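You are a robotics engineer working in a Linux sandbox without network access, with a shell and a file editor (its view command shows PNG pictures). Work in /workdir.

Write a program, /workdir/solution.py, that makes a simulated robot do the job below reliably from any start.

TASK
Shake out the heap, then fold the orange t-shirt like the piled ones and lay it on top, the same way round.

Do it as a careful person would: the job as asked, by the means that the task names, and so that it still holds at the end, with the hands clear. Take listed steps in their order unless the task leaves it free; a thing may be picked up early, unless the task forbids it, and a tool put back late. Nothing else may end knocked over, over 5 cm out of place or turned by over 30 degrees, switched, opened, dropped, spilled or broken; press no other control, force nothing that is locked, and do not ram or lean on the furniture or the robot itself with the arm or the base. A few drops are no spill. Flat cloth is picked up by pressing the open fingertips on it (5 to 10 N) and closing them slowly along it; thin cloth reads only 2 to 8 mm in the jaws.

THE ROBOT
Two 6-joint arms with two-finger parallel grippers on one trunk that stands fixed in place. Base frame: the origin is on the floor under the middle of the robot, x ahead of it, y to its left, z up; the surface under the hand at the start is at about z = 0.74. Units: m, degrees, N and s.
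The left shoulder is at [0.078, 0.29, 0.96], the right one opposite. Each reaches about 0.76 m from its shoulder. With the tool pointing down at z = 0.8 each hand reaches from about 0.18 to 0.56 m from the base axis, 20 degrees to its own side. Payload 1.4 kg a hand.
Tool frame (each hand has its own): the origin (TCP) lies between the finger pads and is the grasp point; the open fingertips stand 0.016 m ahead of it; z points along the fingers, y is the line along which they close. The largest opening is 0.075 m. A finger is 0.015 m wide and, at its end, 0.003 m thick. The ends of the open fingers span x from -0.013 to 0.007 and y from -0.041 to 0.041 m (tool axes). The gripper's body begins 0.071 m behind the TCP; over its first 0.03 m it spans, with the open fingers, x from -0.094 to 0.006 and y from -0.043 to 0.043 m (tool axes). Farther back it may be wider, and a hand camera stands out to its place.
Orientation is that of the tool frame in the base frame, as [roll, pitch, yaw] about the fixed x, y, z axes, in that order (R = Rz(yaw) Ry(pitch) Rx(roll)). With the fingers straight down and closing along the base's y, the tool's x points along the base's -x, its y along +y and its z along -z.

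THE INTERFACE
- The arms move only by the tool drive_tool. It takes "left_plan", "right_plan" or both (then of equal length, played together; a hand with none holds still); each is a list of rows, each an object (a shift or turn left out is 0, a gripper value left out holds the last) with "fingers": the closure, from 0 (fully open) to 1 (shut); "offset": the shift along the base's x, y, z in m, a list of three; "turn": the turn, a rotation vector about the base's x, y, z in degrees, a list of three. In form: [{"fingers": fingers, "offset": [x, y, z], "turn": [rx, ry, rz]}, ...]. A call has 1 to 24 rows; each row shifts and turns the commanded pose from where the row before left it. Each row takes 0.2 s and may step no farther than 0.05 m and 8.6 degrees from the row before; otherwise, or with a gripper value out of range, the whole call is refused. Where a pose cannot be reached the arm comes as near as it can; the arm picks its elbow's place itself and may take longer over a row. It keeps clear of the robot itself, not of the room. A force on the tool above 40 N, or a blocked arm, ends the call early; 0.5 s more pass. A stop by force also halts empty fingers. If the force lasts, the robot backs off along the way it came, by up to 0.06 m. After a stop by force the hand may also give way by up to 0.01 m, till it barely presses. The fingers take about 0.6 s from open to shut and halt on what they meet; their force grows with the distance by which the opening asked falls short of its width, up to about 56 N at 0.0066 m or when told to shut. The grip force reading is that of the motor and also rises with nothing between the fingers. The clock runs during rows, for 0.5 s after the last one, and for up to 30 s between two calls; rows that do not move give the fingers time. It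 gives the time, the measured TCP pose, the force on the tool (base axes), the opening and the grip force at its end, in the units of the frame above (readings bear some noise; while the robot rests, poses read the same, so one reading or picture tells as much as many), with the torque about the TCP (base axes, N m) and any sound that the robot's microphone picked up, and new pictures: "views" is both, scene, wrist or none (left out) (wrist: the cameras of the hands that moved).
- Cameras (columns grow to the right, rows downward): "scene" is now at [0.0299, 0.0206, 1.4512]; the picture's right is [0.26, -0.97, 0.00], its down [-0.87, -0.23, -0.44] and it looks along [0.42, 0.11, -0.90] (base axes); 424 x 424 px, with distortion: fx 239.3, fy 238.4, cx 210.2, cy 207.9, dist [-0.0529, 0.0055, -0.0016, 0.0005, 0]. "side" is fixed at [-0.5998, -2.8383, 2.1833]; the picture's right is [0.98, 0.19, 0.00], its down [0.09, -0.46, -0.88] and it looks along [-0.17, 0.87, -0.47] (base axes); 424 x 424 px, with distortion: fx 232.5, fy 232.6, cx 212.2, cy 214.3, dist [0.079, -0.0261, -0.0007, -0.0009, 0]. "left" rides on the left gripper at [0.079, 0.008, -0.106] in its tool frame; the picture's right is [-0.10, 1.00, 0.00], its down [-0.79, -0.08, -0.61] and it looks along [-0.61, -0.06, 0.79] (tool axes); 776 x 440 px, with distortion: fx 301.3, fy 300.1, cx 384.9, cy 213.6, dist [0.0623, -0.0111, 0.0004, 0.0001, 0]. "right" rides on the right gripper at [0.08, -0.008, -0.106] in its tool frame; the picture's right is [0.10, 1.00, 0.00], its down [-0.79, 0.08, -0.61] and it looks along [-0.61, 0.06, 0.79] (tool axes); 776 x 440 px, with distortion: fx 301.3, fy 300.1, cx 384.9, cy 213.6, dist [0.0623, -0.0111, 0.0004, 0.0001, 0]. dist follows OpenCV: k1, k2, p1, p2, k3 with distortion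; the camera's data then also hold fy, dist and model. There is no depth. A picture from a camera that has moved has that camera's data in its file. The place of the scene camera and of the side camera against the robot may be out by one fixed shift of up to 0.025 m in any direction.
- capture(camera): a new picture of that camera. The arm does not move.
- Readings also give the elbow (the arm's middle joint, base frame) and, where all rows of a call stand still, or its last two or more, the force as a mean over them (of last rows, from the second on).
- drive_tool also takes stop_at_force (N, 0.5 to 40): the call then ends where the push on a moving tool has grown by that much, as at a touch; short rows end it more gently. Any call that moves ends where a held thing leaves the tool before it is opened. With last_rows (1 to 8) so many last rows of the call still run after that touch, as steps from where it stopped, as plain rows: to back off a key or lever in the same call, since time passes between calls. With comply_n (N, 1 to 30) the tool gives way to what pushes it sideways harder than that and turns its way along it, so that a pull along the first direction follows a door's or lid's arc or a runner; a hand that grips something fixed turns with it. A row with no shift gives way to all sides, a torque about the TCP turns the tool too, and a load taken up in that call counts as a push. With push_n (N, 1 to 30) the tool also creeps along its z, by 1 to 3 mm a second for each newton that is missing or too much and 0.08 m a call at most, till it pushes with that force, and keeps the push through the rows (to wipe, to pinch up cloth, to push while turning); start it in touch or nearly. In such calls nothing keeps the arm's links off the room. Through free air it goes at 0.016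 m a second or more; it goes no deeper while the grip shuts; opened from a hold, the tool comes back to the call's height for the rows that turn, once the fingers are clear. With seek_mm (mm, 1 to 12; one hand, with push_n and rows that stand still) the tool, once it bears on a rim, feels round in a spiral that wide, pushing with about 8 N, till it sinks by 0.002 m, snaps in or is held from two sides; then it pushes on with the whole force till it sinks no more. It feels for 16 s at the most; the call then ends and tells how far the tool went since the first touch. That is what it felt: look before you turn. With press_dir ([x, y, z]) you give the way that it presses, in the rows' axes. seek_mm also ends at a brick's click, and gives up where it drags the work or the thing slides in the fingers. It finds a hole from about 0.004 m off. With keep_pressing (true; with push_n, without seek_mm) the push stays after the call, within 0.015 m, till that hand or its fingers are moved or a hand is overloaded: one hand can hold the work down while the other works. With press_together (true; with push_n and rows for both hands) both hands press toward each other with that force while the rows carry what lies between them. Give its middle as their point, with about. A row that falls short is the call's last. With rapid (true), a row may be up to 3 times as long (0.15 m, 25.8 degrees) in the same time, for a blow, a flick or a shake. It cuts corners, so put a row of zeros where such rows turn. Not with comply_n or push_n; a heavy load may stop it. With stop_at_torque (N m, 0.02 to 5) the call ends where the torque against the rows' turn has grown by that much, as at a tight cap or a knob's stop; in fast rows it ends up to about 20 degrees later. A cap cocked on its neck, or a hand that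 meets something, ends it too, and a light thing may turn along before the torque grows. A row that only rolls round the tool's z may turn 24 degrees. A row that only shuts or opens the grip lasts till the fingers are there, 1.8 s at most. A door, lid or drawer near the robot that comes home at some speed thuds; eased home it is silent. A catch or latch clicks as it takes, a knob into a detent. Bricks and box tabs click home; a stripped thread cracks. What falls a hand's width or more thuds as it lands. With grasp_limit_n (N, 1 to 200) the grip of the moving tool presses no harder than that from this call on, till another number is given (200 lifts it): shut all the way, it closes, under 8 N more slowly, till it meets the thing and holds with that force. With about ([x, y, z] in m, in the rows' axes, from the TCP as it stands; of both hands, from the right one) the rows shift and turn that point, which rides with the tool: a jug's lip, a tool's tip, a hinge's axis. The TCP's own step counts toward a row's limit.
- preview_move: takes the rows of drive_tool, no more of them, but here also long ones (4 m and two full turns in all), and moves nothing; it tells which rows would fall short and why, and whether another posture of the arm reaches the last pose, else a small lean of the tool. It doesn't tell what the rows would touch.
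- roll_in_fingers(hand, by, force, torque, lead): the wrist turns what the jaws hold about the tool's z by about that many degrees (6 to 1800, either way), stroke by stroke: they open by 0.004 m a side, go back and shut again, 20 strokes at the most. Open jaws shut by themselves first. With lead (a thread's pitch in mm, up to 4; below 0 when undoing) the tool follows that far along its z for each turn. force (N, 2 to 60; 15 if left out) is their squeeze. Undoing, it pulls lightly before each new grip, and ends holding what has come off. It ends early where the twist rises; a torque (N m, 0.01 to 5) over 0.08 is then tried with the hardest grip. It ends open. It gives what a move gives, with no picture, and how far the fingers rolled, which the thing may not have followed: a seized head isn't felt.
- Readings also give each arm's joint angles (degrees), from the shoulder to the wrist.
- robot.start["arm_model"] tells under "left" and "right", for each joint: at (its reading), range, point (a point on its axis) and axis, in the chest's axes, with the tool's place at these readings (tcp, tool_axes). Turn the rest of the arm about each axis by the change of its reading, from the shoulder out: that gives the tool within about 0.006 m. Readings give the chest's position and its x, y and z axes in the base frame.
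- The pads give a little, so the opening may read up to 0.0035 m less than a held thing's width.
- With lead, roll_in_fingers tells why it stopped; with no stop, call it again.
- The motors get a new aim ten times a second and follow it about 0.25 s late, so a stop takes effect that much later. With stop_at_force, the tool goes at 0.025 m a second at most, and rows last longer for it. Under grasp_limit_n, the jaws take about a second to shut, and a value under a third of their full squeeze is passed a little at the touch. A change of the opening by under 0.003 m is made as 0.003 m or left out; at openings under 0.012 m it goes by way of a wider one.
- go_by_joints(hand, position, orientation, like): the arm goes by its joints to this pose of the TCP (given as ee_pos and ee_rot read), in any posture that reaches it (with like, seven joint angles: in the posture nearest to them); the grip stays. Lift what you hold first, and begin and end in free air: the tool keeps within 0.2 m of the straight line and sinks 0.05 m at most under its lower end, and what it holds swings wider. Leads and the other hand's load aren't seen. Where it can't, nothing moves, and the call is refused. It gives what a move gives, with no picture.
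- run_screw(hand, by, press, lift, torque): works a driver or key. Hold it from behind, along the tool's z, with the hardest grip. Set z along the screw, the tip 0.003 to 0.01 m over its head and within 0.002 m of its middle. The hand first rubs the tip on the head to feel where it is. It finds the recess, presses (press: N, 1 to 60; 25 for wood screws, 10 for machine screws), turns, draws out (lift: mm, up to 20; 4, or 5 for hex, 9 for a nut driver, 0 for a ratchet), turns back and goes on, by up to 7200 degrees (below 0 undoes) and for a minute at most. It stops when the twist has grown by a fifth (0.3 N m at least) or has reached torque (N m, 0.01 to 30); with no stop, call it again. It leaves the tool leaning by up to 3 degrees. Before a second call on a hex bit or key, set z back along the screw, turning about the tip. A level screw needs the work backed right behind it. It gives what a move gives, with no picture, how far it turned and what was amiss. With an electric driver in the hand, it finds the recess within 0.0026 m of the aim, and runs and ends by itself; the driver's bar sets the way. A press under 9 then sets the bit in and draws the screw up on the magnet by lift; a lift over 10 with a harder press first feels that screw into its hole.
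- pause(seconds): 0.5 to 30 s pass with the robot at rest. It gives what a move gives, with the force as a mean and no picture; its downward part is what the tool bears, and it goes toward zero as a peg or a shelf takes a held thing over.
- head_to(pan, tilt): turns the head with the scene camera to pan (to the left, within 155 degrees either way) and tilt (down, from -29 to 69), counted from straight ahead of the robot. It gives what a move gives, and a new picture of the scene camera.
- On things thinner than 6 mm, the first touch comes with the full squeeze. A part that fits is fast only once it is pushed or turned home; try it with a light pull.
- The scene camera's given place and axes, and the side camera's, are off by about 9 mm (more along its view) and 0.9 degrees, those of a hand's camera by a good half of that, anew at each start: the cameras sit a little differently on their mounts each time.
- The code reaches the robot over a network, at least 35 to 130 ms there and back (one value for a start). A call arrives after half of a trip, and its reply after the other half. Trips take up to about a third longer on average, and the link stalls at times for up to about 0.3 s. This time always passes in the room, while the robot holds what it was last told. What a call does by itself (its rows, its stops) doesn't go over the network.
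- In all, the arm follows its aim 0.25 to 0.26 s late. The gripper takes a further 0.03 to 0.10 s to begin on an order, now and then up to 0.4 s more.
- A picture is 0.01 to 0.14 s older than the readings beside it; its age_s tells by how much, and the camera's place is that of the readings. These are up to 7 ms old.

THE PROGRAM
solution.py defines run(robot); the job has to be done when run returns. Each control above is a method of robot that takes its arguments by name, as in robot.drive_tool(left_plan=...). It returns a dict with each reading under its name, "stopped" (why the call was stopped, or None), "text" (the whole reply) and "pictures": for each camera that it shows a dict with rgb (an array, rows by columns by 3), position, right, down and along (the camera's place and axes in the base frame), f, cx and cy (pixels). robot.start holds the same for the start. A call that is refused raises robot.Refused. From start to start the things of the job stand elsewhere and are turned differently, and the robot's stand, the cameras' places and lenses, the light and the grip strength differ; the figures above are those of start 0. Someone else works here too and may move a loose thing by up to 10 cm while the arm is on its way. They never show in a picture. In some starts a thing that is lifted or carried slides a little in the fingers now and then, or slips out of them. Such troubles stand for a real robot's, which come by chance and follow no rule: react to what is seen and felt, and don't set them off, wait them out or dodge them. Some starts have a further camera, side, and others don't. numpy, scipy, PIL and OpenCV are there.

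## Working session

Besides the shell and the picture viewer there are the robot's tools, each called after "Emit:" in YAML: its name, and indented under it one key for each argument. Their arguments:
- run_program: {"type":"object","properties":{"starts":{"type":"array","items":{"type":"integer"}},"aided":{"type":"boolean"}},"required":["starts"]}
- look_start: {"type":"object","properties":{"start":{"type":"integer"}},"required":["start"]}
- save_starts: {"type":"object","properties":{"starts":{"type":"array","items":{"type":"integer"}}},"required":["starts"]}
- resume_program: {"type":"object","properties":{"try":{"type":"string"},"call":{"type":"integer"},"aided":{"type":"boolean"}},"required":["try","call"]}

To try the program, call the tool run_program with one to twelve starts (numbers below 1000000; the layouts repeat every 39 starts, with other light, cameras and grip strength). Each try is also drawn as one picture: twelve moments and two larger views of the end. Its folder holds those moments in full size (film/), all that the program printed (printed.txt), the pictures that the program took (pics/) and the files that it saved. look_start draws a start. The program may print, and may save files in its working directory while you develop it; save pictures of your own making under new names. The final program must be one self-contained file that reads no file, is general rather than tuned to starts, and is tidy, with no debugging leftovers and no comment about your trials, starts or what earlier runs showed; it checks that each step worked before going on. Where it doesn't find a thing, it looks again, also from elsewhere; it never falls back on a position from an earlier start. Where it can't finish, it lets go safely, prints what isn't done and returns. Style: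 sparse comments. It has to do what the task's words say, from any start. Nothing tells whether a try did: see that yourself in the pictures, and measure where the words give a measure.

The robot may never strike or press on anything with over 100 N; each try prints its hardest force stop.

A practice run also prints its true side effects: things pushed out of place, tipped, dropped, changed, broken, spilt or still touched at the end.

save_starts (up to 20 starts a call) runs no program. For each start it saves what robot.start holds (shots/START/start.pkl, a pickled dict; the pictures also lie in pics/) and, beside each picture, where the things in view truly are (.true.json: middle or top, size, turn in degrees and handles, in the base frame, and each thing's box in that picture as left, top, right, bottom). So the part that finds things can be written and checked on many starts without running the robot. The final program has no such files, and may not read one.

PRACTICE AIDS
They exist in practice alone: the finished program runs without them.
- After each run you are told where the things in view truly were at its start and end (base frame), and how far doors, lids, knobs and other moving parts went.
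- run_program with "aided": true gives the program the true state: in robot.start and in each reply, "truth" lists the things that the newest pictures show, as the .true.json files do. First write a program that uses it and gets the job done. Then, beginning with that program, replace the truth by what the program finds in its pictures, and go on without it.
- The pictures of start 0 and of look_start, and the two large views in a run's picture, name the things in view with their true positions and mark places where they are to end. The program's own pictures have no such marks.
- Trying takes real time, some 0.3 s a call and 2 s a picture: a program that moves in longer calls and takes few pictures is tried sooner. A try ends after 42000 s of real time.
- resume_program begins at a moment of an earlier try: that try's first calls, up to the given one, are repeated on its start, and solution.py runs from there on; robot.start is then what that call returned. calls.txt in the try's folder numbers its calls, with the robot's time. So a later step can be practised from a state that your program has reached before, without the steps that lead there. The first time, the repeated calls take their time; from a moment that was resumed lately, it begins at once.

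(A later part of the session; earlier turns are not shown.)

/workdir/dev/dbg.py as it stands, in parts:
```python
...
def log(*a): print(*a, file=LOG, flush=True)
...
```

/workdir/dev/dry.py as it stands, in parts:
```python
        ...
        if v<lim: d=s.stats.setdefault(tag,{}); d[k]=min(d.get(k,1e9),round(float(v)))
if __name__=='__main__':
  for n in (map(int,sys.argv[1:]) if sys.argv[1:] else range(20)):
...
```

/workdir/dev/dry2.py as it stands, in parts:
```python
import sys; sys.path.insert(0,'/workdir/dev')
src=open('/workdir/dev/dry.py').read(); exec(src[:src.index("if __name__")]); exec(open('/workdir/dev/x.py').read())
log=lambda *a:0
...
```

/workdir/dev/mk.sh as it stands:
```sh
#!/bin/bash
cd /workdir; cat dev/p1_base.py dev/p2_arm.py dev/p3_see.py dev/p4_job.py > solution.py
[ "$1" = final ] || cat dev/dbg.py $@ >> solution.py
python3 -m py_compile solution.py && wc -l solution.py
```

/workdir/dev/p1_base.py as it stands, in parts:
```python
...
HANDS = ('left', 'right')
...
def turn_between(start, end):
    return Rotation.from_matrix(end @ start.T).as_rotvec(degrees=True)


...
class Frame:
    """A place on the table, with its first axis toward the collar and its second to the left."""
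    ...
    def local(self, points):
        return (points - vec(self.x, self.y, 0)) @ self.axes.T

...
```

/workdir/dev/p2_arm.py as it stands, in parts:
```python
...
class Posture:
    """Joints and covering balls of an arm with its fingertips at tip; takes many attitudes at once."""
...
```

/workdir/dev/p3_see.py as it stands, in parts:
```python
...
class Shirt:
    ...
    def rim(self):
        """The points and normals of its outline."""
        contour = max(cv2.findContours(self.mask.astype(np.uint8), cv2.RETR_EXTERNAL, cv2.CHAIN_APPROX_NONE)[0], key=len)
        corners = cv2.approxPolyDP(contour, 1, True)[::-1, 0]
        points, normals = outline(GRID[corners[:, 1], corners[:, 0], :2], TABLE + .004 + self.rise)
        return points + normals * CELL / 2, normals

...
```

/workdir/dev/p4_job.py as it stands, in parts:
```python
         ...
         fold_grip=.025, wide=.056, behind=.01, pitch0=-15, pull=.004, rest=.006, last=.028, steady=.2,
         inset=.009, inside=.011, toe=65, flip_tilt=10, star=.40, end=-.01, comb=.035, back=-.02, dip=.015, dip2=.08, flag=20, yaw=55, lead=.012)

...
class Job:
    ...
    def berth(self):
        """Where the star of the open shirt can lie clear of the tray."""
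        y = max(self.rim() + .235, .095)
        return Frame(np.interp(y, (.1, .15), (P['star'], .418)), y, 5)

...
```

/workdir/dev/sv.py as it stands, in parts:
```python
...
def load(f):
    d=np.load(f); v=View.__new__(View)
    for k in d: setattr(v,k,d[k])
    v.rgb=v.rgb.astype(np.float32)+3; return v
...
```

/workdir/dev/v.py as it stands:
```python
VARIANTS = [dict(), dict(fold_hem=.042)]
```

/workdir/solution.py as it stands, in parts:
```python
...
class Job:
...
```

```bash
cd /workdir; cat > dev/dry3.py <<'E'
import sys
src=open('/workdir/dev/dry.py').read().replace("if __name__=='__main__':","""st0=Job.straddle
def st(s,wish,opening,*o,level=False):
    r=st0(s,wish,opening,*o,level=level)
    print('  ','gath' if level else 'hem ','rim %.3f'%s.rim(),*['%s %s d%s j%s'%(h[0],wish[h][0][:2].round(3),(wish[h][1].T@turn_between(wish[h][1],r[h][1])).round(),Posture(h,*r[h]).joints.round()[2:]) for h in HANDS]); return r
Job.straddle=st
if 1:""")
exec(src)
E
python3 dev/dry3.py 8 12 16 13 2 | cut -c1-260
```

```text
   hem  rim -0.082 l [0.596 0.176] d[ -2. -10.  -1.] j[ 50.  30. -57. -17.] r [0.608 0.034] d[  3. -28.   7.] j[ 66. -15.  36.  55.]
   gath rim -0.082 l [0.474 0.143] d[ 0.  1. -0.] j[ 74.  53. -34.  71.] r [0.482 0.046] d[ 6.  6. -7.] j[ 14.  79.  42. 101.]
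8 t 152 {'<module>:60>fold_left': {'gap': 24}}
   hem  rim -0.062 l [0.596 0.197] d[ -1. -15.  -1.] j[ 64.  16. -56. -21.] r [0.608 0.054] d[  3. -28.   7.] j[ 62. -14.  35.  56.]
   gath rim -0.062 l [0.474 0.162] d[ 0.  1. -0.] j[ 74.  54. -34.  74.] r [0.482 0.066] d[ 6.  6. -7.] j[ 14.  77.  42. 103.]
12 t 170 {}
   hem  rim -0.102 l [0.59  0.158] d[ -2. -10.  -1.] j[ 57.  22. -56. -20.] r [0.602 0.014] d[  2. -23.   7.] j[62. -7. 43. 50.]
   gath rim -0.102 l [0.468 0.123] d[ 0.  1. -0.] j[ 75.  50. -34.  68.] r [0.476 0.026] d[ 6.  1. -7.] j[30. 73. 37. 99.]
16 t 167 {}
   hem  rim -0.132 l [0.578 0.146] d[-2. -5. -1.] j[ 49.  34. -57. -15.] r [0.59  0.002] d[  2. -18.   6.] j[59.  1. 47. 45.]
   gath rim -0.132 l [0.456 0.111] d[ 0.  1. -0.] j[ 80.  47. -34.  66.] r [0.464 0.015] d[ 6.  1. -7.] j[45. 66. 37. 98.]
13 t 167 {}
   hem  rim -0.140 l [0.576 0.142] d[-2. -5. -1.] j[ 51.  33. -57. -16.] r [ 0.588 -0.002] d[  2. -18.   6.] j[61.  0. 47. 44.]
   gath rim -0.140 l [0.454 0.108] d[ 0.  1. -0.] j[ 80.  46. -34.  65.] r [0.462 0.012] d[ 6.  1. -7.] j[48. 65. 37. 98.]
2 t 149 {}
```

```bash
cd /workdir; sed -i 's/Posture(h,\*r\[h\]).joints/Posture(h,*s.arms.aim[h]).joints/' dev/dry3.py; sed -i "s/(P\['star'\], .418)/(P['star'], P['star2'])/; s/star=.40,/star=.40, star2=.418,/" dev/p4_job.py; cp dev/v.py /tmp/v.py; echo "VARIANTS = [dict(star2=.418), dict(star2=.40)]" > dev/v.py; python3 dev/dry3.py 8 12 47 51 55 | cut -c1-260; cp /tmp/v.py dev/v.py
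```

```text
   hem  rim -0.082 l [0.596 0.176] d[ -2. -10.  -1.] j[ 53.  29. -57. -19.] r [0.608 0.034] d[  3. -28.   7.] j[ 65. -13.  36.  55.]
   gath rim -0.082 l [0.474 0.143] d[ 0.  1. -0.] j[ 84.  48. -34.  70.] r [0.482 0.046] d[ 6.  6. -7.] j[ 50.  60.  42. 101.]
8 t 152 {'<module>:60>fold_left': {'gap': 24}}
   hem  rim -0.062 l [0.596 0.197] d[ -1. -15.  -1.] j[ 66.  15. -56. -23.] r [0.608 0.054] d[  3. -28.   7.] j[ 61. -12.  34.  57.]
   gath rim -0.062 l [0.474 0.162] d[ 0.  1. -0.] j[ 85.  49. -34.  73.] r [0.482 0.066] d[ 6.  6. -7.] j[ 46.  61.  42. 104.]
12 t 170 {}
   hem  rim -0.082 l [0.578 0.176] d[ -2. -10.  -1.] j[ 63.  23. -57. -19.] r [0.59  0.034] d[  2. -20.   1.] j[60. -4. 44. 47.]
   gath rim -0.082 l [0.456 0.143] d[ 0.  1. -0.] j[ 91.  44. -34.  69.] r [0.464 0.046] d[ 6.  1. -7.] j[ 59.  57.  38. 103.]
47 t 152 {'<module>:58>shake_out': {'slackl': -7}, '<module>:59>fold_right': {'gap': 24}}
   hem  rim -0.062 l [0.578 0.197] d[ -2. -10.  -1.] j[ 61.  27. -57. -15.] r [0.59  0.054] d[  2. -23.   7.] j[61. -8. 38. 54.]
   gath rim -0.062 l [0.456 0.162] d[ 0.  1. -0.] j[ 92.  45. -34.  72.] r [0.464 0.066] d[ 6.  1. -7.] j[ 54.  58.  38. 105.]
51 t 169 {'<module>:58>shake_out': {'slackl': -7}}
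   hem  rim -0.102 l [0.578 0.158] d[ -2. -10.  -1.] j[ 66.  18. -56. -23.] r [0.59  0.014] d[  2. -18.   6.] j[57.  2. 45. 47.]
   gath rim -0.102 l [0.456 0.123] d[ 0.  1. -0.] j[ 90.  43. -34.  66.] r [0.464 0.026] d[ 6.  1. -7.] j[ 62.  57.  37. 100.]
55 t 168 {'<module>:58>shake_out': {'slackl': -4}}
```

```bash
cd /workdir; dev/mk.sh dev/v.py; for n in 2 3 4; do cp dev/p${n}_$( [ $n = 2 ] && echo arm || ([ $n = 3 ] && echo see || echo job)).py dev/p${n}_050.py; done; ls dev/*_050.py
```

```text
1184 solution.py
dev/p2_050.py
dev/p3_050.py
dev/p4_050.py
```

Emit:
run_program:
  starts: [0,2,5,8,12,13,42,43,45,50,53,55]
  aided: true

```text
start 0: the program ran to its end; ended at 229 s after 88 calls; force stops 0; side effects: none; picture: runs/050_start0/film.png
truly, at the start (base frame, m): orange baby t-shirt middle [0.484, 0.076, 0.742], its own corners (two of the hem, then the upper outer ends) [[0.283, 0.18, 0.742], [0.325, -0.085, 0.744], [0.602, -0.117, 0.743], [0.538, 0.296, 0.743]], the middle of its top edge [0.643, 0.1, 0.742], 100% lying open; folded teal t-shirt middle [0.426, -0.403, 0.794], turned -96.0 degrees; folded blue t-shirt middle [0.429, -0.406, 0.774], turned -96.0 degrees; folded cream t-shirt middle [0.426, -0.41, 0.754], turned -97.0 degrees; clothes tray middle [0.428, -0.403, 0.746], turned -96.0 degrees
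truly, at the end (base frame, m): orange baby t-shirt middle [0.396, -0.395, 0.825], its own corners (two of the hem, then the upper outer ends) [[0.394, -0.38, 0.806], [0.413, -0.445, 0.806], [0.419, -0.4, 0.821], [0.404, -0.387, 0.805]], the middle of its top edge [0.472, -0.406, 0.806], 27% lying open; folded teal t-shirt middle [0.427, -0.403, 0.794], turned -96.0 degrees; folded blue t-shirt middle [0.429, -0.406, 0.774], turned -96.0 degrees; folded cream t-shirt middle [0.426, -0.41, 0.754], turned -97.0 degrees; clothes tray middle [0.428, -0.403, 0.746], turned -96.0 degrees
END c [-32.   5.] top 0.854 neck [45.  2.]

start 2: the program ran to its end; ended at 225 s after 87 calls; force stops 0; side effects: none; picture: runs/050_start2/film.png
truly, at the start (base frame, m): orange baby t-shirt middle [0.505, 0.198, 0.742], its own corners (two of the hem, then the upper outer ends) [[0.307, 0.31, 0.742], [0.341, 0.043, 0.744], [0.617, 0.002, 0.743], [0.566, 0.417, 0.743]], the middle of its top edge [0.664, 0.218, 0.742], 100% lying open; folded teal t-shirt middle [0.42, -0.262, 0.794], turned -70.0 degrees; folded blue t-shirt middle [0.422, -0.254, 0.774], turned -70.0 degrees; folded cream t-shirt middle [0.421, -0.258, 0.754], turned -71.0 degrees; clothes tray middle [0.42, -0.261, 0.746], turned -71.0 degrees
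truly, at the end (base frame, m): orange baby t-shirt middle [0.404, -0.263, 0.82], its own corners (two of the hem, then the upper outer ends) [[0.441, -0.205, 0.811], [0.459, -0.273, 0.814], [0.43, -0.214, 0.826], [0.422, -0.253, 0.817]], the middle of its top edge [0.499, -0.235, 0.806], 29% lying open; folded teal t-shirt middle [0.42, -0.262, 0.794], turned -70.0 degrees; folded blue t-shirt middle [0.422, -0.254, 0.774], turned -70.0 degrees
END c [-15.   5.] top 0.845 neck [83. -2.]

start 5: the program ran to its end; ended at 158 s after 61 calls; force stops 0; side effects: baby tee is still touched; picture: runs/050_start5/film.png
truly, at the start (base frame, m): orange baby t-shirt middle [0.421, 0.04, 0.742], its own corners (two of the hem, then the upper outer ends) [[0.236, 0.171, 0.742], [0.241, -0.098, 0.744], [0.512, -0.167, 0.743], [0.504, 0.251, 0.743]], the middle of its top edge [0.581, 0.043, 0.742], 100% lying open; folded teal t-shirt middle [0.394, -0.364, 0.794], turned -112.0 degrees; folded blue t-shirt middle [0.396, -0.371, 0.774], turned -112.0 degrees; folded cream t-shirt middle [0.392, -0.372, 0.754], turned -113.0 degrees; clothes tray middle [0.395, -0.363, 0.746], turned -112.0 degrees
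truly, at the end (base frame, m): orange baby t-shirt middle [0.416, 0.06, 0.755], its own corners (two of the hem, then the upper outer ends) [[0.579, 0.076, 0.781], [0.582, 0.094, 0.753], [0.341, 0.071, 0.763], [0.346, 0.105, 0.813]], the middle of its top edge [0.267, 0.035, 0.742], 46% lying open; birch play board middle [0.545, 0.02, 0.374], turned 90.0 degrees
!! 59 fold_left>fold_side>carry>carry right hand out of reach, appro
!! 60 fold_left>fold_side>carry>carry right hand out of reach, appro
!! 61 fold_left>fold_side>carry>carry right hand out of reach, appro
FAILED the hands could not carry the shirt on

start 8: the program ran to its end; ended at 219 s after 83 calls; force stops 0; side effects: none; picture: runs/050_start8/film.png
truly, at the start (base frame, m): orange baby t-shirt middle [0.48, 0.203, 0.742], its own corners (two of the hem, then the upper outer ends) [[0.283, 0.315, 0.742], [0.315, 0.048, 0.744], [0.592, 0.006, 0.743], [0.541, 0.421, 0.743]], the middle of its top edge [0.639, 0.223, 0.742], 100% lying open; folded teal t-shirt middle [0.404, -0.201, 0.794], turned -96.0 degrees; folded blue t-shirt middle [0.407, -0.205, 0.774], turned -96.0 degrees; folded cream t-shirt middle [0.404, -0.209, 0.754], turned -97.0 degrees; clothes tray middle [0.405, -0.201, 0.746], turned -96.0 degrees
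truly, at the end (base frame, m): orange baby t-shirt middle [0.401, -0.202, 0.821], its own corners (two of the hem, then the upper outer ends) [[0.437, -0.151, 0.812], [0.422, -0.27, 0.806], [0.442, -0.172, 0.815], [0.417, -0.213, 0.813]], the middle of its top edge [0.501, -0.218, 0.787], 30% lying open

start 12: the program ran to its end; ended at 268 s after 106 calls; force stops 0; side effects: none; picture: runs/050_start12/film.png
truly, at the start (base frame, m): orange baby t-shirt middle [0.427, 0.252, 0.742], its own corners (two of the hem, then the upper outer ends) [[0.304, 0.442, 0.742], [0.21, 0.19, 0.744], [0.436, 0.025, 0.743], [0.583, 0.417, 0.743]], the middle of its top edge [0.578, 0.195, 0.742], 100% lying open; folded teal t-shirt middle [0.368, -0.177, 0.794], turned -100.0 degrees; folded blue t-shirt middle [0.371, -0.183, 0.774], turned -99.0 degrees; folded cream t-shirt middle [0.368, -0.186, 0.754], turned -101.0 degrees; clothes tray middle [0.369, -0.176, 0.746], turned -100.0 degrees
truly, at the end (base frame, m): orange baby t-shirt middle [0.414, 0.118, 0.756], its own corners (two of the hem, then the upper outer ends) [[0.36, 0.106, 0.763], [0.361, 0.134, 0.771], [0.396, 0.119, 0.753], [0.39, 0.105, 0.771]], the middle of its top edge [0.323, 0.088, 0.742], 28% lying open; folded teal t-shirt middle [0.368, -0.177, 0.794], turned -100.0 degrees; folded blue t-shirt middle [0.371, -0.183, 0.774], turned -99.0 degrees; folded cream t-shirt middle [0.368, -0.186, 0.754], turned -101.0 degrees; clothes tray middle [0.369, -0.176, 0.746], turned -100.0 degrees; pizza box middle [0.545, 0.302, 0.571], turned 180.0 degrees; pizza box lid middle [0.545, 0.075, 0.571], turned to 0.0 degrees (shut 90.0, open 0.0); cake tray middle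 [0.545, -0.175, 0.576], turned -90.0 degrees; cog board middle [0.545, 0.165, 0.499], turned 90.0 degrees
truly, parts that move: pizza box lid turns from 90 (shut) to 0 (open) degrees: 0 at the start, 0 to 0 on the way, 0 at the end
!! 78 stack>straddle>set_down>set_down right hand out of reach, appro
!! 79 stack>straddle>set_down>set_down>press right hand out of reach, appro
missed: the hands could not get down to the shirt
!! 86 stack>straddle>set_down>set_down right hand out of reach, appro
!! 87 stack>straddle>set_down>set_down>press right hand out of reach, appro
missed: the hands could not get down to the shirt
!! 94 stack>straddle>set_down>set_down right hand out of reach, appro
!! 95 stack>straddle>set_down>set_down>press right hand out of reach, appro
missed: the hands could not get down to the shirt
!! 102 stack>straddle>set_down>set_down right hand out of reach, appro
!! 103 stack>straddle>set_down>set_down>press right hand out of reach, appro
missed: the hands could not get down to the shirt
FAILED the hands could not get down to the shirt

start 13: the program ran to its end; ended at 256 s after 95 calls; force stops 0; side effects: none; picture: runs/050_start13/film.png
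truly, at the start (base frame, m): orange baby t-shirt middle [0.373, 0.141, 0.742], its own corners (two of the hem, then the upper outer ends) [[0.214, 0.301, 0.742], [0.173, 0.035, 0.744], [0.429, -0.079, 0.743], [0.492, 0.334, 0.743]], the middle of its top edge [0.533, 0.116, 0.742], 100% lying open; folded teal t-shirt middle [0.324, -0.296, 0.794], turned -63.0 degrees; folded blue t-shirt middle [0.325, -0.292, 0.774], turned -62.0 degrees; folded cream t-shirt middle [0.325, -0.295, 0.754], turned -64.0 degrees; clothes tray middle [0.325, -0.295, 0.746], turned -63.0 degrees
truly, at the end (base frame, m): orange baby t-shirt middle [0.293, -0.311, 0.825], its own corners (two of the hem, then the upper outer ends) [[0.343, -0.327, 0.809], [0.314, -0.292, 0.813], [0.313, -0.283, 0.825], [0.305, -0.3, 0.825]], the middle of its top edge [0.377, -0.267, 0.806], 25% lying open; folded teal t-shirt middle [0.324, -0.296, 0.794], turned -63.0 degrees; folded blue t-shirt middle [0.325, -0.292, 0.774], turned -62.0 degrees; folded cream t-shirt middle [0.325, -0.295, 0.754], turned -64.0 degrees; clothes tray middle [0.325, -0.295, 0.746], turned -63.0 degrees
END c [-34.   1.] top 0.857 neck [60.  2.]

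start 42: the program ran to its end; ended at 295 s after 120 calls; force stops 0; side effects: none; picture: runs/050_start42/film.png
truly, at the start (base frame, m): orange baby t-shirt middle [0.411, 0.136, 0.742], its own corners (two of the hem, then the upper outer ends) [[0.251, 0.295, 0.742], [0.212, 0.029, 0.744], [0.468, -0.084, 0.743], [0.528, 0.33, 0.743]], the middle of its top edge [0.571, 0.112, 0.742], 100% lying open; folded teal t-shirt middle [0.327, -0.293, 0.794], turned -93.0 degrees; folded blue t-shirt middle [0.33, -0.294, 0.774], turned -92.0 degrees; folded cream t-shirt middle [0.327, -0.298, 0.754], turned -93.0 degrees; clothes tray middle [0.328, -0.293, 0.746], turned -93.0 degrees
truly, at the end (base frame, m): orange baby t-shirt middle [0.299, -0.29, 0.824], its own corners (two of the hem, then the upper outer ends) [[0.327, -0.294, 0.81], [0.309, -0.265, 0.806], [0.327, -0.277, 0.824], [0.3, -0.289, 0.818]], the middle of its top edge [0.402, -0.297, 0.806], 26% lying open; folded teal t-shirt middle [0.327, -0.293, 0.794], turned -93.0 degrees; folded blue t-shirt middle [0.33, -0.294, 0.774], turned -92.0 degrees; folded cream t-shirt middle [0.327, -0.298, 0.754], turned -93.0 degrees; clothes tray middle [0.328, -0.293, 0.746], turned -93.0 degrees
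missed: the fingers got no hold of the fold
missed: the fingers got no hold of the fold
END c [-28.   2.] top 0.858 neck [75. -0.]

start 43: the program ran to its end; ended at 296 s after 118 calls; force stops 0; side effects: none; picture: runs/050_start43/film.png
truly, at the start (base frame, m): orange baby t-shirt middle [0.443, 0.144, 0.742], its own corners (two of the hem, then the upper outer ends) [[0.224, 0.199, 0.742], [0.327, -0.049, 0.744], [0.604, -0.015, 0.743], [0.444, 0.371, 0.743]], the middle of its top edge [0.592, 0.206, 0.742], 100% lying open; folded teal t-shirt middle [0.42, -0.256, 0.794], turned -77.0 degrees; folded blue t-shirt middle [0.424, -0.249, 0.774], turned -77.0 degrees; folded cream t-shirt middle [0.422, -0.252, 0.754], turned -78.0 degrees; clothes tray middle [0.421, -0.255, 0.746], turned -77.0 degrees
truly, at the end (base frame, m): orange baby t-shirt middle [0.406, -0.264, 0.826], its own corners (two of the hem, then the upper outer ends) [[0.442, -0.279, 0.806], [0.408, -0.239, 0.812], [0.447, -0.249, 0.823], [0.423, -0.244, 0.814]], the middle of its top edge [0.501, -0.254, 0.806], 25% lying open; folded teal t-shirt middle [0.42, -0.256, 0.794], turned -77.0 degrees
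missed: the fingers got no hold of the fold
missed: the fingers got no hold of the fold
!! 112 stack>let_go left hand out of reach, approa
END c [-15.  -5.] top 0.859 neck [ 79. -16.]

start 45: the program ran to its end; ended at 320 s after 129 calls; force stops 0; side effects: none; picture: runs/050_start45/film.png
truly, at the start (base frame, m): orange baby t-shirt middle [0.439, 0.16, 0.742], its own corners (two of the hem, then the upper outer ends) [[0.285, 0.325, 0.742], [0.236, 0.06, 0.744], [0.488, -0.062, 0.743], [0.563, 0.349, 0.743]], the middle of its top edge [0.598, 0.131, 0.742], 100% lying open; folded teal t-shirt middle [0.344, -0.264, 0.794], turned -90.0 degrees; folded blue t-shirt middle [0.348, -0.263, 0.774], turned -90.0 degrees; folded cream t-shirt middle [0.344, -0.267, 0.754], turned -91.0 degrees; clothes tray middle [0.345, -0.263, 0.746], turned -90.0 degrees
truly, at the end (base frame, m): orange baby t-shirt middle [0.317, -0.258, 0.824], its own corners (two of the hem, then the upper outer ends) [[0.347, -0.225, 0.813], [0.343, -0.258, 0.805], [0.362, -0.248, 0.818], [0.334, -0.242, 0.815]], the middle of its top edge [0.417, -0.264, 0.806], 28% lying open; folded teal t-shirt middle [0.344, -0.264, 0.794], turned -90.0 degrees; folded blue t-shirt middle [0.348, -0.263, 0.774], turned -90.0 degrees; folded cream t-shirt middle [0.344, -0.267, 0.754], turned -91.0 degrees; clothes tray middle [0.345, -0.263, 0.746], turned -90.0 degrees
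missed: the fingers got no hold of the fold
missed: the fingers got no hold of the fold
missed: the fingers got no hold of the fold
END c [-27.   6.] top 0.855 neck [73.  0.]

start 50: the program ran to its end; ended at 237 s after 89 calls; force stops 0; side effects: none; picture: runs/050_start50/film.png
truly, at the start (base frame, m): orange baby t-shirt middle [0.477, 0.036, 0.742], its own corners (two of the hem, then the upper outer ends) [[0.341, 0.217, 0.742], [0.265, -0.041, 0.744], [0.502, -0.189, 0.743], [0.621, 0.212, 0.743]], the middle of its top edge [0.632, -0.01, 0.742], 100% lying open; folded teal t-shirt middle [0.493, -0.383, 0.794], turned -81.0 degrees; folded blue t-shirt middle [0.497, -0.376, 0.774], turned -80.0 degrees; folded cream t-shirt middle [0.495, -0.379, 0.754], turned -81.0 degrees; clothes tray middle [0.494, -0.382, 0.746], turned -81.0 degrees
truly, at the end (base frame, m): orange baby t-shirt middle [0.469, -0.378, 0.827], its own corners (two of the hem, then the upper outer ends) [[0.494, -0.408, 0.806], [0.464, -0.386, 0.806], [0.503, -0.362, 0.829], [0.473, -0.348, 0.814]], the middle of its top edge [0.547, -0.377, 0.806], 22% lying open; folded teal t-shirt middle [0.493, -0.383, 0.794], turned -81.0 degrees; folded blue t-shirt middle [0.497, -0.376, 0.774], turned -80.0 degrees; folded cream t-shirt middle [0.495, -0.379, 0.754], turned -81.0 degrees; clothes tray middle [0.494, -0.382, 0.746], turned -81.0 degrees
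END c [-23.   9.] top 0.86 neck [54. -3.]

start 53: the program ran to its end; ended at 282 s after 115 calls; force stops 0; side effects: none; picture: runs/050_start53/film.png
truly, at the start (base frame, m): orange baby t-shirt middle [0.467, 0.064, 0.742], its own corners (two of the hem, then the upper outer ends) [[0.28, 0.192, 0.742], [0.289, -0.077, 0.744], [0.561, -0.142, 0.743], [0.547, 0.276, 0.743]], the middle of its top edge [0.627, 0.07, 0.742], 100% lying open; folded teal t-shirt middle [0.372, -0.405, 0.794], turned -64.0 degrees; folded blue t-shirt middle [0.374, -0.4, 0.774], turned -64.0 degrees; folded cream t-shirt middle [0.373, -0.403, 0.754], turned -65.0 degrees; clothes tray middle [0.373, -0.404, 0.746], turned -64.0 degrees
truly, at the end (base frame, m): orange baby t-shirt middle [0.354, 0.071, 0.754], its own corners (two of the hem, then the upper outer ends) [[0.298, 0.058, 0.754], [0.318, 0.105, 0.772], [0.324, 0.064, 0.751], [0.355, 0.09, 0.765]], the middle of its top edge [0.261, 0.062, 0.742], 28% lying open; folded teal t-shirt middle [0.372, -0.405, 0.794], turned -64.0 degrees; folded blue t-shirt middle [0.374, -0.4, 0.774], turned -64.0 degrees; folded cream t-shirt middle [0.373, -0.403, 0.754], turned -65.0 degrees; clothes tray middle [0.373, -0.404, 0.746], turned -64.0 degrees
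missed: the fingers got no hold of the fold
missed: the fingers got no hold of the fold
missed: the fingers got no hold of the fold
missed: the fingers got no hold of the fold
FAILED the fingers got no hold of the fold

start 55: the program ran to its end; ended at 263 s after 99 calls; force stops 0; side effects: none; picture: runs/050_start55/film.png
truly, at the start (base frame, m): orange baby t-shirt middle [0.419, 0.196, 0.742], its own corners (two of the hem, then the upper outer ends) [[0.246, 0.343, 0.742], [0.228, 0.074, 0.744], [0.492, -0.019, 0.743], [0.52, 0.398, 0.743]], the middle of its top edge [0.579, 0.185, 0.742], 100% lying open; folded teal t-shirt middle [0.361, -0.213, 0.794], turned -105.0 degrees; folded blue t-shirt middle [0.363, -0.221, 0.774], turned -104.0 degrees; folded cream t-shirt middle [0.36, -0.223, 0.754], turned -106.0 degrees; clothes tray middle [0.362, -0.213, 0.746], turned -105.0 degrees
truly, at the end (base frame, m): orange baby t-shirt middle [0.332, -0.215, 0.824], its own corners (two of the hem, then the upper outer ends) [[0.377, -0.242, 0.809], [0.358, -0.202, 0.817], [0.374, -0.206, 0.82], [0.348, -0.213, 0.829]], the middle of its top edge [0.42, -0.239, 0.806], 26% lying open; folded teal t-shirt middle [0.36, -0.217, 0.794], turned -107.0 degrees
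END c [-27.  -6.] top 0.852 neck [64. -3.]
```

```bash
cd /workdir; python3 dev/sz.py runs/050_start*; python3 dev/ga.py runs/050_start{0,2,8,13,43,55}; cp m.png m1.png;  python3 dev/ga.py runs/050_start{42,45,50,53,12,5}
```

```text
0      strip .338 x .135 a2.0 pack .198 x .148 a1.7 | along -102..61 across -84..78 neck 45,1 hem [[-35, 19], [-10, -43]] top 0.854 g 4/6 8/6
12     strip .341 x .130 a10.7 pack .188 x .145 a10.5 | along -107..92 across 189..380 neck -90,253 hem [[-57, 277], [-61, 305]] top 0.799 g 5/4
13     strip .342 x .134 a11.2 pack .183 x .149 a11.2 | along -95..46 across -74..86 neck 60,1 hem [[3, -36], [-7, 8]] top 0.857 g 6/6 8/8
2      strip .343 x .131 a7.1 pack .185 x .145 a6.4 | along -96..82 across -71..84 neck 83,-1 hem [[39, 46], [33, -24]] top 0.845 g 5/5 8/7
42     strip .331 x .121 a4.2 pack .185 x .140 a3.2 | along -89..73 across -79..81 neck 75,0 hem [[0, -1], [-19, 27]] top 0.858 g 4/2 8/1 8/0 7/6
43     strip .339 x .126 a12.2 pack .188 x .143 a10.7 | along -83..83 across -86..78 neck 79,-16 hem [[16, -27], [-8, 19]] top 0.859 g 6/5 5/2 5/3 4/5
45     strip .335 x .136 a7.3 pack .187 x .151 a6.0 | along -96..64 across -84..87 neck 73,0 hem [[3, 39], [-1, 6]] top 0.855 g 3/4 6/4 7/4 6/2 6/7
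5      g 
50     strip .335 x .130 a5.1 pack .183 x .147 a5.0 | along -83..69 across -79..69 neck 54,-2 hem [[-3, -25], [-29, 2]] top 0.86 g 3/2 7/6
53     strip .342 x .137 a8.1 pack .185 x .156 a6.8 | along 92..278 across 350..538 neck 106,467 hem [[139, 446], [176, 479]] top 0.783 g 6/2 8/2 7/3 7/2 7/2
55     strip .337 x .139 a8.5 pack .177 x .161 a7.6 | along -101..62 across -90..83 neck 63,-3 hem [[24, -19], [-6, 14]] top 0.852 g 6/4 7/7
8      strip .336 x .133 a10.5 pack .191 x .145 a9.7 g 2/3 8/6
```

View /workdir/m1.png

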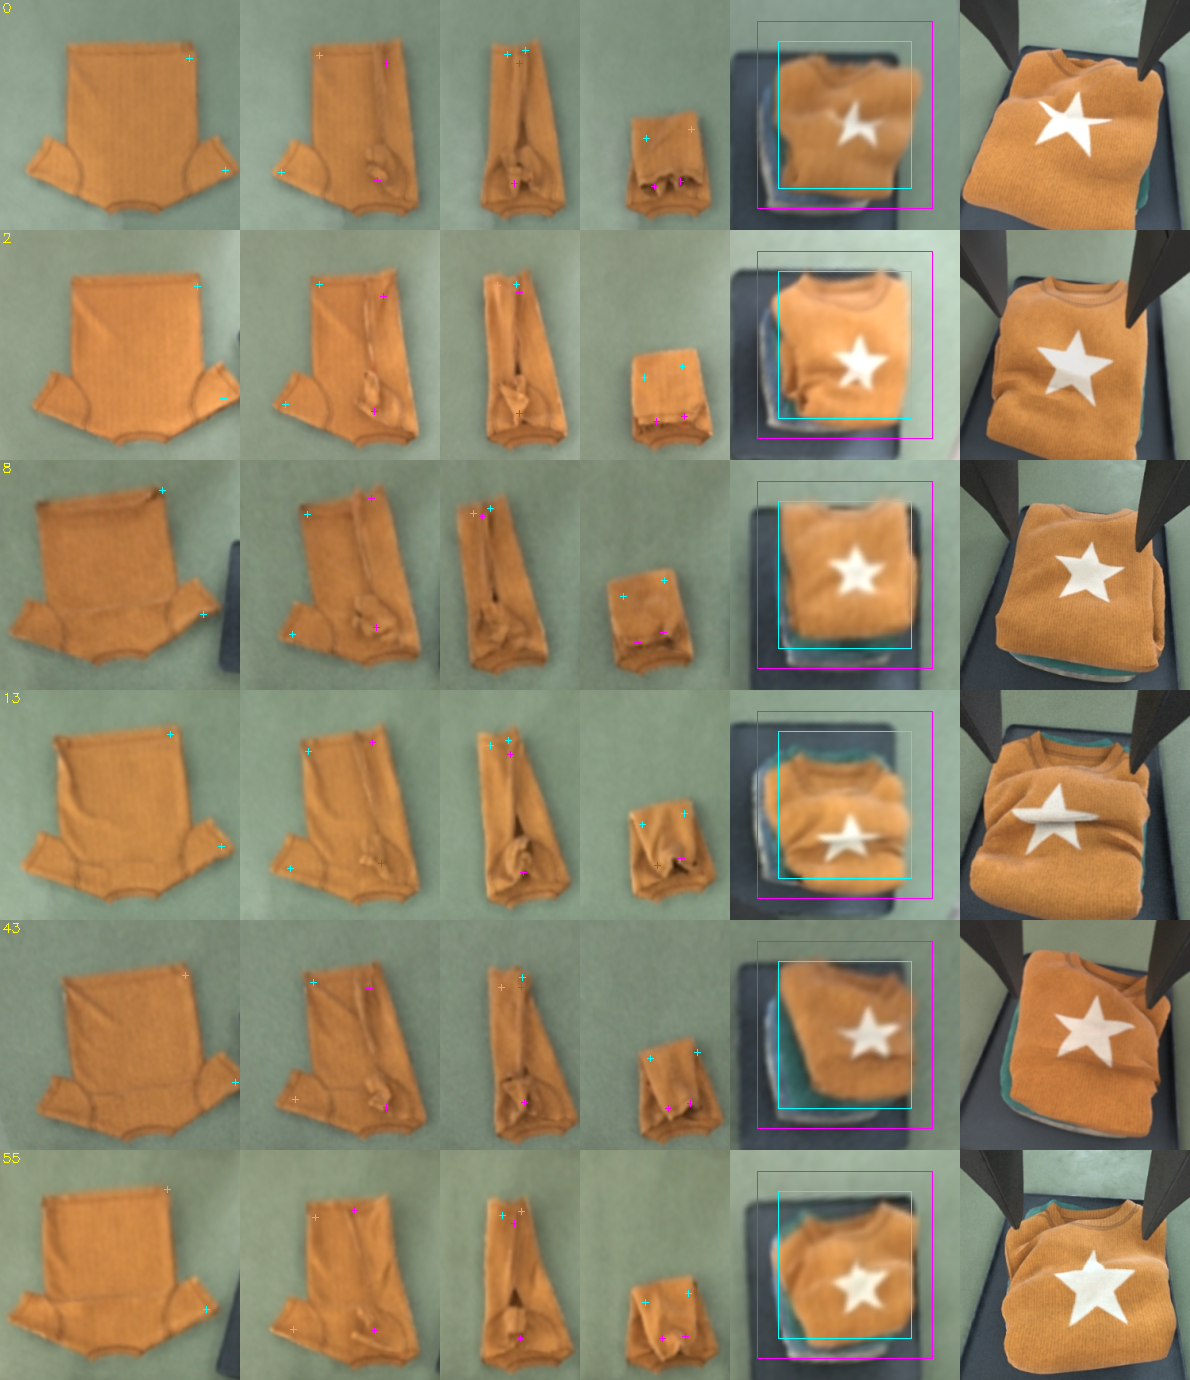

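```bash
cd /workdir; cat > dev/dr.py <<'E'
# dr.py dirs : the laying, call by call, in the pile's frame
import sys,re,numpy as np,ast
sys.path.insert(0,'/workdir/dev'); from sv import *
def ang(v): return np.degrees(np.arctan2(v[1],v[0]))
for d in sys.argv[1:]:
    L=open(d+'/log.txt').read().split('\n')
    ps=re.findall(r'pile \((\S+) (\S+) (\S+)\) corners',"\n".join(L))
    if not ps: continue
    p=Frame(*map(float,ps[-1])); print(d.split('start')[-1]); s=''
    for i,l in enumerate(L):
        if ('stack>roll' in l or 'closeup>park' in l) and i+1<len(L) and ' T c' in L[i+1]:
            pts=[p.local(np.array(m.split(),float)) for m in re.findall(r'\| [lr] \[([^\]]*)\]',l)]; h=np.mean(pts,0)
            if 'closeup' not in l and abs(h[1])>.1: continue
            T=L[i+1]; c=p.local(np.array(ast.literal_eval(T.split('corners ')[-1])))[:,:2]*1e3
            nk=p.local(np.array(ast.literal_eval(re.search(r'neck (\[.*?\])',T).group(1))))
            own=p.local(np.array(ast.literal_eval(re.search(r'own (\[\[.*?\]\])',T).group(1))))[:2]
            print('   %-22s neck %4d %4d z%3d hem %4d z%3d box %4d..%3d top %s'%('END' if 'closeup' in l else 'h %4d %3d z%3d a%3d'%(*h[:2]*1e3,h[2]*1e3-804,ang(pts[0]-pts[1])-90),*nk[:2]*1e3,nk[2]*1e3-804,own[:,0].mean()*1e3,own[:,2].mean()*1e3-804,c[:,0].min(),c[:,0].max(),re.search(r'top (\S+)',T).group(1)),L[i+2].split('landing')[-1] if 'landing' in L[i+2] else '')
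E
python3 dev/dr.py runs/050_start{0,2,8,13,50,55,42}
```

```text
0
   h   25  -2 z209 a  4   neck   66   17 z 41 hem   23 z 92 box   -7..103 top 1.025 
   h -109 -10 z 37 a  4   neck   41   -1 z  4 hem  -34 z  2 box -124.. 41 top 0.85  [39. -1.]
   h  -78  -8 z 35 a  7   neck   41    2 z  2 hem  -31 z  2 box -100.. 48 top 0.853  [46.  6.]
   h  -68 -10 z 35 a  6   neck   42    2 z  2 hem  -28 z  2 box  -86.. 53 top 0.855  [50.  4.]
   h  -56 -10 z 35 a  3   neck   43    2 z  2 hem  -23 z  2 box  -75.. 61 top 0.856  [57.  1.]
   END                    neck   45    1 z  2 hem  -22 z  2 box -102.. 61 top 0.854 
2
   h   71   8 z194 a 15   neck  101    6 z 29 hem   81 z 66 box   43..104 top 1.013 
   h  -65   3 z 35 a 14   neck   93   11 z -5 hem   42 z  8 box  -70.. 97 top 0.849  [81. 17.]
   h  -65   3 z 35 a 14   neck   93   11 z -5 hem   42 z  8 box  -70.. 97 top 0.849  [81. 17.]
   h  -72   1 z 27 a  8   neck   87    6 z  1 hem   39 z  9 box  -83.. 83 top 0.843  [80. 16.]
   h  -78   0 z 34 a  5   neck   83   -2 z  2 hem   35 z  9 box  -92.. 75 top 0.847  [75.  9.]
   END                    neck   83   -1 z  2 hem   36 z  8 box  -96.. 82 top 0.845 
8
   h   75   0 z212 a  4   neck  106  -15 z 35 hem   70 z 75 box   31..112 top 1.034 
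   h  -60  -6 z 48 a  4   neck   98   -5 z-14 hem   25 z  5 box  -70..100 top 0.868  [76.  1.]
   h  -60  -6 z 48 a  4   neck   99   -5 z-14 hem   25 z  5 box  -70..100 top 0.868  [76.  1.]
   END                    neck   98   -6 z-17 hem   26 z  5 box  -79.. 99 top 0.854 
13
   h   76   4 z189 a -1   neck   74    0 z 36 hem   61 z 76 box   60.. 81 top 1.015 
   h  -63   0 z 33 a  1   neck   59    2 z  2 hem   -1 z  6 box  -78.. 44 top 0.862  [77. -0.]
   h  -62   0 z 33 a  0   neck   59    2 z  2 hem   -1 z  6 box  -78.. 44 top 0.862  [77. -0.]
   END                    neck   60    1 z  2 hem   -2 z  7 box  -95.. 46 top 0.857 
50
   h   15   6 z188 a 11   neck   18   -6 z 32 hem   -9 z 80 box   -9.. 48 top 1.014 
   h -120  -3 z 33 a  3   neck   31    5 z  2 hem  -43 z  3 box -133.. 24 top 0.851  [77.  5.]
   h  -63  -1 z 34 a  5   neck   38    0 z  2 hem  -29 z  1 box  -76.. 51 top 0.86  [32.  5.]
   h  -52  -2 z 33 a  5   neck   45   -1 z  2 hem  -21 z  2 box  -66.. 58 top 0.861  [41.  2.]
   h  -43  -2 z 30 a  4   neck   53   -3 z  2 hem  -16 z  1 box  -66.. 69 top 0.858  [50.  3.]
   END                    neck   54   -2 z  2 hem  -16 z  2 box  -83.. 69 top 0.86 
55
   h   78  -2 z189 a  4   neck   82   -3 z 51 hem   68 z 82 box   58.. 87 top 1.02 
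   h  -59  -8 z 36 a  4   neck   63   -4 z  2 hem    7 z  9 box  -86.. 59 top 0.865  [54. -8.]
   h  -59  -8 z 36 a  4   neck   63   -4 z  2 hem    7 z  9 box  -86.. 59 top 0.865  [54. -8.]
   h  -51  -6 z 36 a  4   neck   63   -4 z  2 hem    7 z  9 box  -78.. 59 top 0.864  [55. -5.]
   h  -42  -5 z 35 a  8   neck   63   -3 z  2 hem    9 z  8 box  -73.. 62 top 0.863  [56. -4.]
   END                    neck   63   -3 z  2 hem    8 z  9 box -101.. 62 top 0.852 
42
   h   73   5 z194 a  2   neck   91    9 z 40 hem   53 z 90 box   36.. 89 top 1.029 
   h  -64   0 z 39 a  3   neck   75   -3 z  2 hem  -10 z  4 box  -87.. 69 top 0.87  [64.  4.]
   h  -64   0 z 39 a  3   neck   75   -3 z  2 hem  -10 z  4 box  -87.. 69 top 0.87  [63.  4.]
   h  -61   0 z 31 a  3   neck   74    0 z  2 hem   -9 z  4 box  -89.. 71 top 0.862  [63.  7.]
   h  -55   0 z 30 a  1   neck   75    0 z  2 hem   -9 z  4 box  -86.. 72 top 0.862  [62.  9.]
   END                    neck   75    0 z  2 hem   -9 z  4 box  -89.. 73 top 0.858 
```

```bash
cd /workdir; grep -v "T c\|stand" runs/050_start5/log.txt | cut -c1-230 | tail -16; echo; grep "see:" runs/050_start12/log.txt | cut -c1-150 | head -9; grep "shake_out>carry\|shake_out>shake" runs/050_start12/log.txt | cut -c1-200; python3 - <<'E'
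import json,numpy as np
exec(open('/workdir/dev/p1_base.py').read())
o=[]
for n in range(20):
    T=json.load(open(f'/workdir/shots/{n}/pics/000_scene.true.json'))['things']; p=[t for t in T if 'teal' in t['name']][0]; f=Frame(*p['centre'][:2],p['yaw']+90)
    v=f(.075,.048)[:2]-(.06,.3); o.append((round(np.linalg.norm(v),3),n,round(f.angle-np.degrees(np.arctan2(v[1],v[0])))))
print(sorted(o))
E
```

```text
    see: pile (0.392 -0.360 -21.3) area 0.0702 | pile err [-3.  3.] 0.7
       wish {'left': [0.578, 0.166], 'right': [0.341, 0.228]}
051 fold_left>fold_side>take>set_down>set_down>travel t=133/1226 | l [0.598 0.159 0.856] e[-5 -1  4] F[-1 -1  1] g0.0301 | r [0.316 0.234 0.858] e[-1 -1  6] F[-1 -3  2] g0.0298
052 fold_left>fold_side>take>set_down>set_down t=134/1227 | l [0.579 0.165 0.781] e[ 1 -1  9] F[0 0 2] g0.0400 | r [0.34  0.229 0.78 ] e[0 1 8] F[-5 -9  1] g0.0398
053 fold_left>fold_side>take>set_down>set_down>press t=138/1271 | l [0.575 0.166 0.738] e[22 -7 26] F[ 2 -1  7] g0.0400 | r [0.339 0.227 0.744] e[14 27 45] F[-1 -2 10] g0.0398
054 fold_left>fold_side>take>set_down>set_down t=140/1288 | l [0.57  0.164 0.744] e[ -6   1 -11] F[ 1 -1 -2] g0.0400 | r [0.346 0.217 0.754] e[-1 -4 -7] F[ 3  7 -4] g0.0398
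055 fold_left>fold_side>take>set_down>set_down>press t=144/1345 | l [0.573 0.163 0.738] e[22 -6 31] F[0 0 9] g0.0400 | r [0.346 0.219 0.743] e[15 26 43] F[-1 -3 10] g0.0398
056 fold_left>fold_side>take>set_down>set_down t=145/1364 | l [0.574 0.162 0.744] e[ -5   1 -11] F[ 0  1 -2] g0.0400 | r [0.345 0.217 0.75 ] e[  0  -3 -10] F[ 2  1 -2] g0.0398
057 fold_left>fold_side>take>set_down>set_down>press t=149/1423 | l [0.578 0.16  0.738] e[24 -7 31] F[-1  0  9] g0.0400 | r [0.345 0.218 0.744] e[15 26 45] F[-1 -2 10] g0.0398
058 fold_left>fold_side>take>pinch t=152/1474 | l [0.58  0.156 0.739] e[ 26 -12  32] F[-1  0  6] g0.0028 | r [0.347 0.219 0.743] e[18 27 44] F[ 0 -2  8] g0.0027
059 fold_left>fold_side>carry>carry t=156/1572 | l [0.566 0.079 0.786] e[ 1 21 28] F[-5  4  1] g0.0027 | r [0.336 0.096 0.807] e[ 8 40 45] F[ 1 -2  0] g0.0027
   !! ["right hand out of reach, approached as far as the arm can: row 15 (row 15: the arm would meet the robot's body; short by 0.003 m and 5.0 degrees)"]
060 fold_left>fold_side>carry>carry t=157/1590 | l [0.567 0.076 0.784] e[ 2 17 26] F[ 2 -2  1] g0.0027 | r [0.336 0.096 0.807] e[ 8 40 45] F[ 0 -2 -1] g0.0027
   !! ["right hand out of reach, approached as far as the arm can: row 1 (row 1: the arm would meet the robot's body; short by 0.005 m and 7.0 degrees)"]
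061 fold_left>fold_side>carry>carry t=158/1609 | l [0.565 0.075 0.777] e[ 0 16 18] F[-9  6  2] g0.0027 | r [0.336 0.096 0.807] e[ 8 40 45] F[ 0 -1  0] g0.0027
   !! ["right hand out of reach, approached as far as the arm can: row 1 (row 1: the arm would meet the robot's body; short by 0.012 m and 7.0 degrees)"]

    see: pile (0.366 -0.200 -8.8) area 0.1011 spread (0.457 0.219 -20.0) ov 0.963 hem [-0.217, -0.217, -0.217] neck [122.  18.] open 1.00 top 0.749 he
    see: pile (0.370 -0.178 -8.8) area 0.1011 spread (0.461 0.241 -20.0) ov 0.963 hem [-0.217, -0.217, -0.217] | pile err [ 2. -0.] 1.2 neck [126.  -4
    see: pile (0.370 -0.178 -8.7) area 0.1014 spread (0.462 0.241 -19.8) ov 0.966 hem [-0.217, -0.217, -0.217] | pile err [ 2. -0.] 1.3 neck [125.  -4
    see: pile (0.370 -0.177 -8.7) area 0.1015 spread (0.462 0.241 -19.8) ov 0.967 hem [-0.217, -0.216, -0.217] neck [125.  -4.] open 1.00 top 0.749 he
    see: pile (0.370 -0.177 -8.7) area 0.1003 spread (0.505 0.215 -9.3) ov 0.954 hem [-0.217, -0.217, -0.216] neck [123.  -4.] open 1.00 top 0.749 hem
    see: pile (0.370 -0.177 -8.7) area 0.0954
    see: pile (0.370 -0.177 -8.9) area 0.0963
    see: pile (0.370 -0.177 -8.5) area 0.0670 box (0.493 0.111 -1.8) 0.344 x 0.218
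    see: pile (0.370 -0.177 -8.6) area 0.0418 box (0.483 0.129 10.7) 0.341 x 0.130
020 shake_out>carry>carry        t=54/455 | l [0.345 0.3   1.137] e[ 0 -1 -2] F[ 0 -1 -3] g0.0039 | r [0.365 0.045 1.141] e[ 0  9 -7] F[2 3 1] g0.0032
021 shake_out>shake              t=56/493 | l [0.343 0.298 1.125] e[-2 -4  0] F[1 1 2] g0.0039 | r [0.365 0.042 1.127] e[ 0  6 -6] F[2 5 3] g0.0032
022 shake_out>carry>carry        t=58/521 | l [0.234 0.29  1.112] e[-1 -2 -2] F[ 0 -2 -3] g0.0038 | r [0.254 0.031 1.122] e[-1  5  0] F[ 1 -1 -2] g0.0032
023 shake_out>carry>carry        t=63/606 | l [0.604 0.319 0.759] e[-1 -5  6] F[-11  -4   3] g0.0038 | r [0.621 0.069 0.768] e[-4 10  7] F[3 3 0] g0.0032
[(np.float64(0.59), 12, 39), (np.float64(0.604), 13, 86), (np.float64(0.621), 16, 37), (np.float64(0.626), 8, 41), (np.float64(0.629), 6, 55), (np.float64(0.629), 10, 54), (np.float64(0.642), 2, 70), (np.float64(0.648), 3, 55), (np.float64(0.649), 4, 62), (np.float64(0.66), 18, 61), (np.float64(0.687), 17, 80), (np.float64(0.692), 7, 72), (np.float64(0.695), 15, 33), (np.float64(0.711), 9, 40), (np.float64(0.724), 14, 86), (np.float64(0.738), 19, 42), (np.float64(0.744), 1, 83), (np.float64(0.773), 5, 35), (np.float64(0.799), 0, 50), (np.float64(0.799), 11, 60)]
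```

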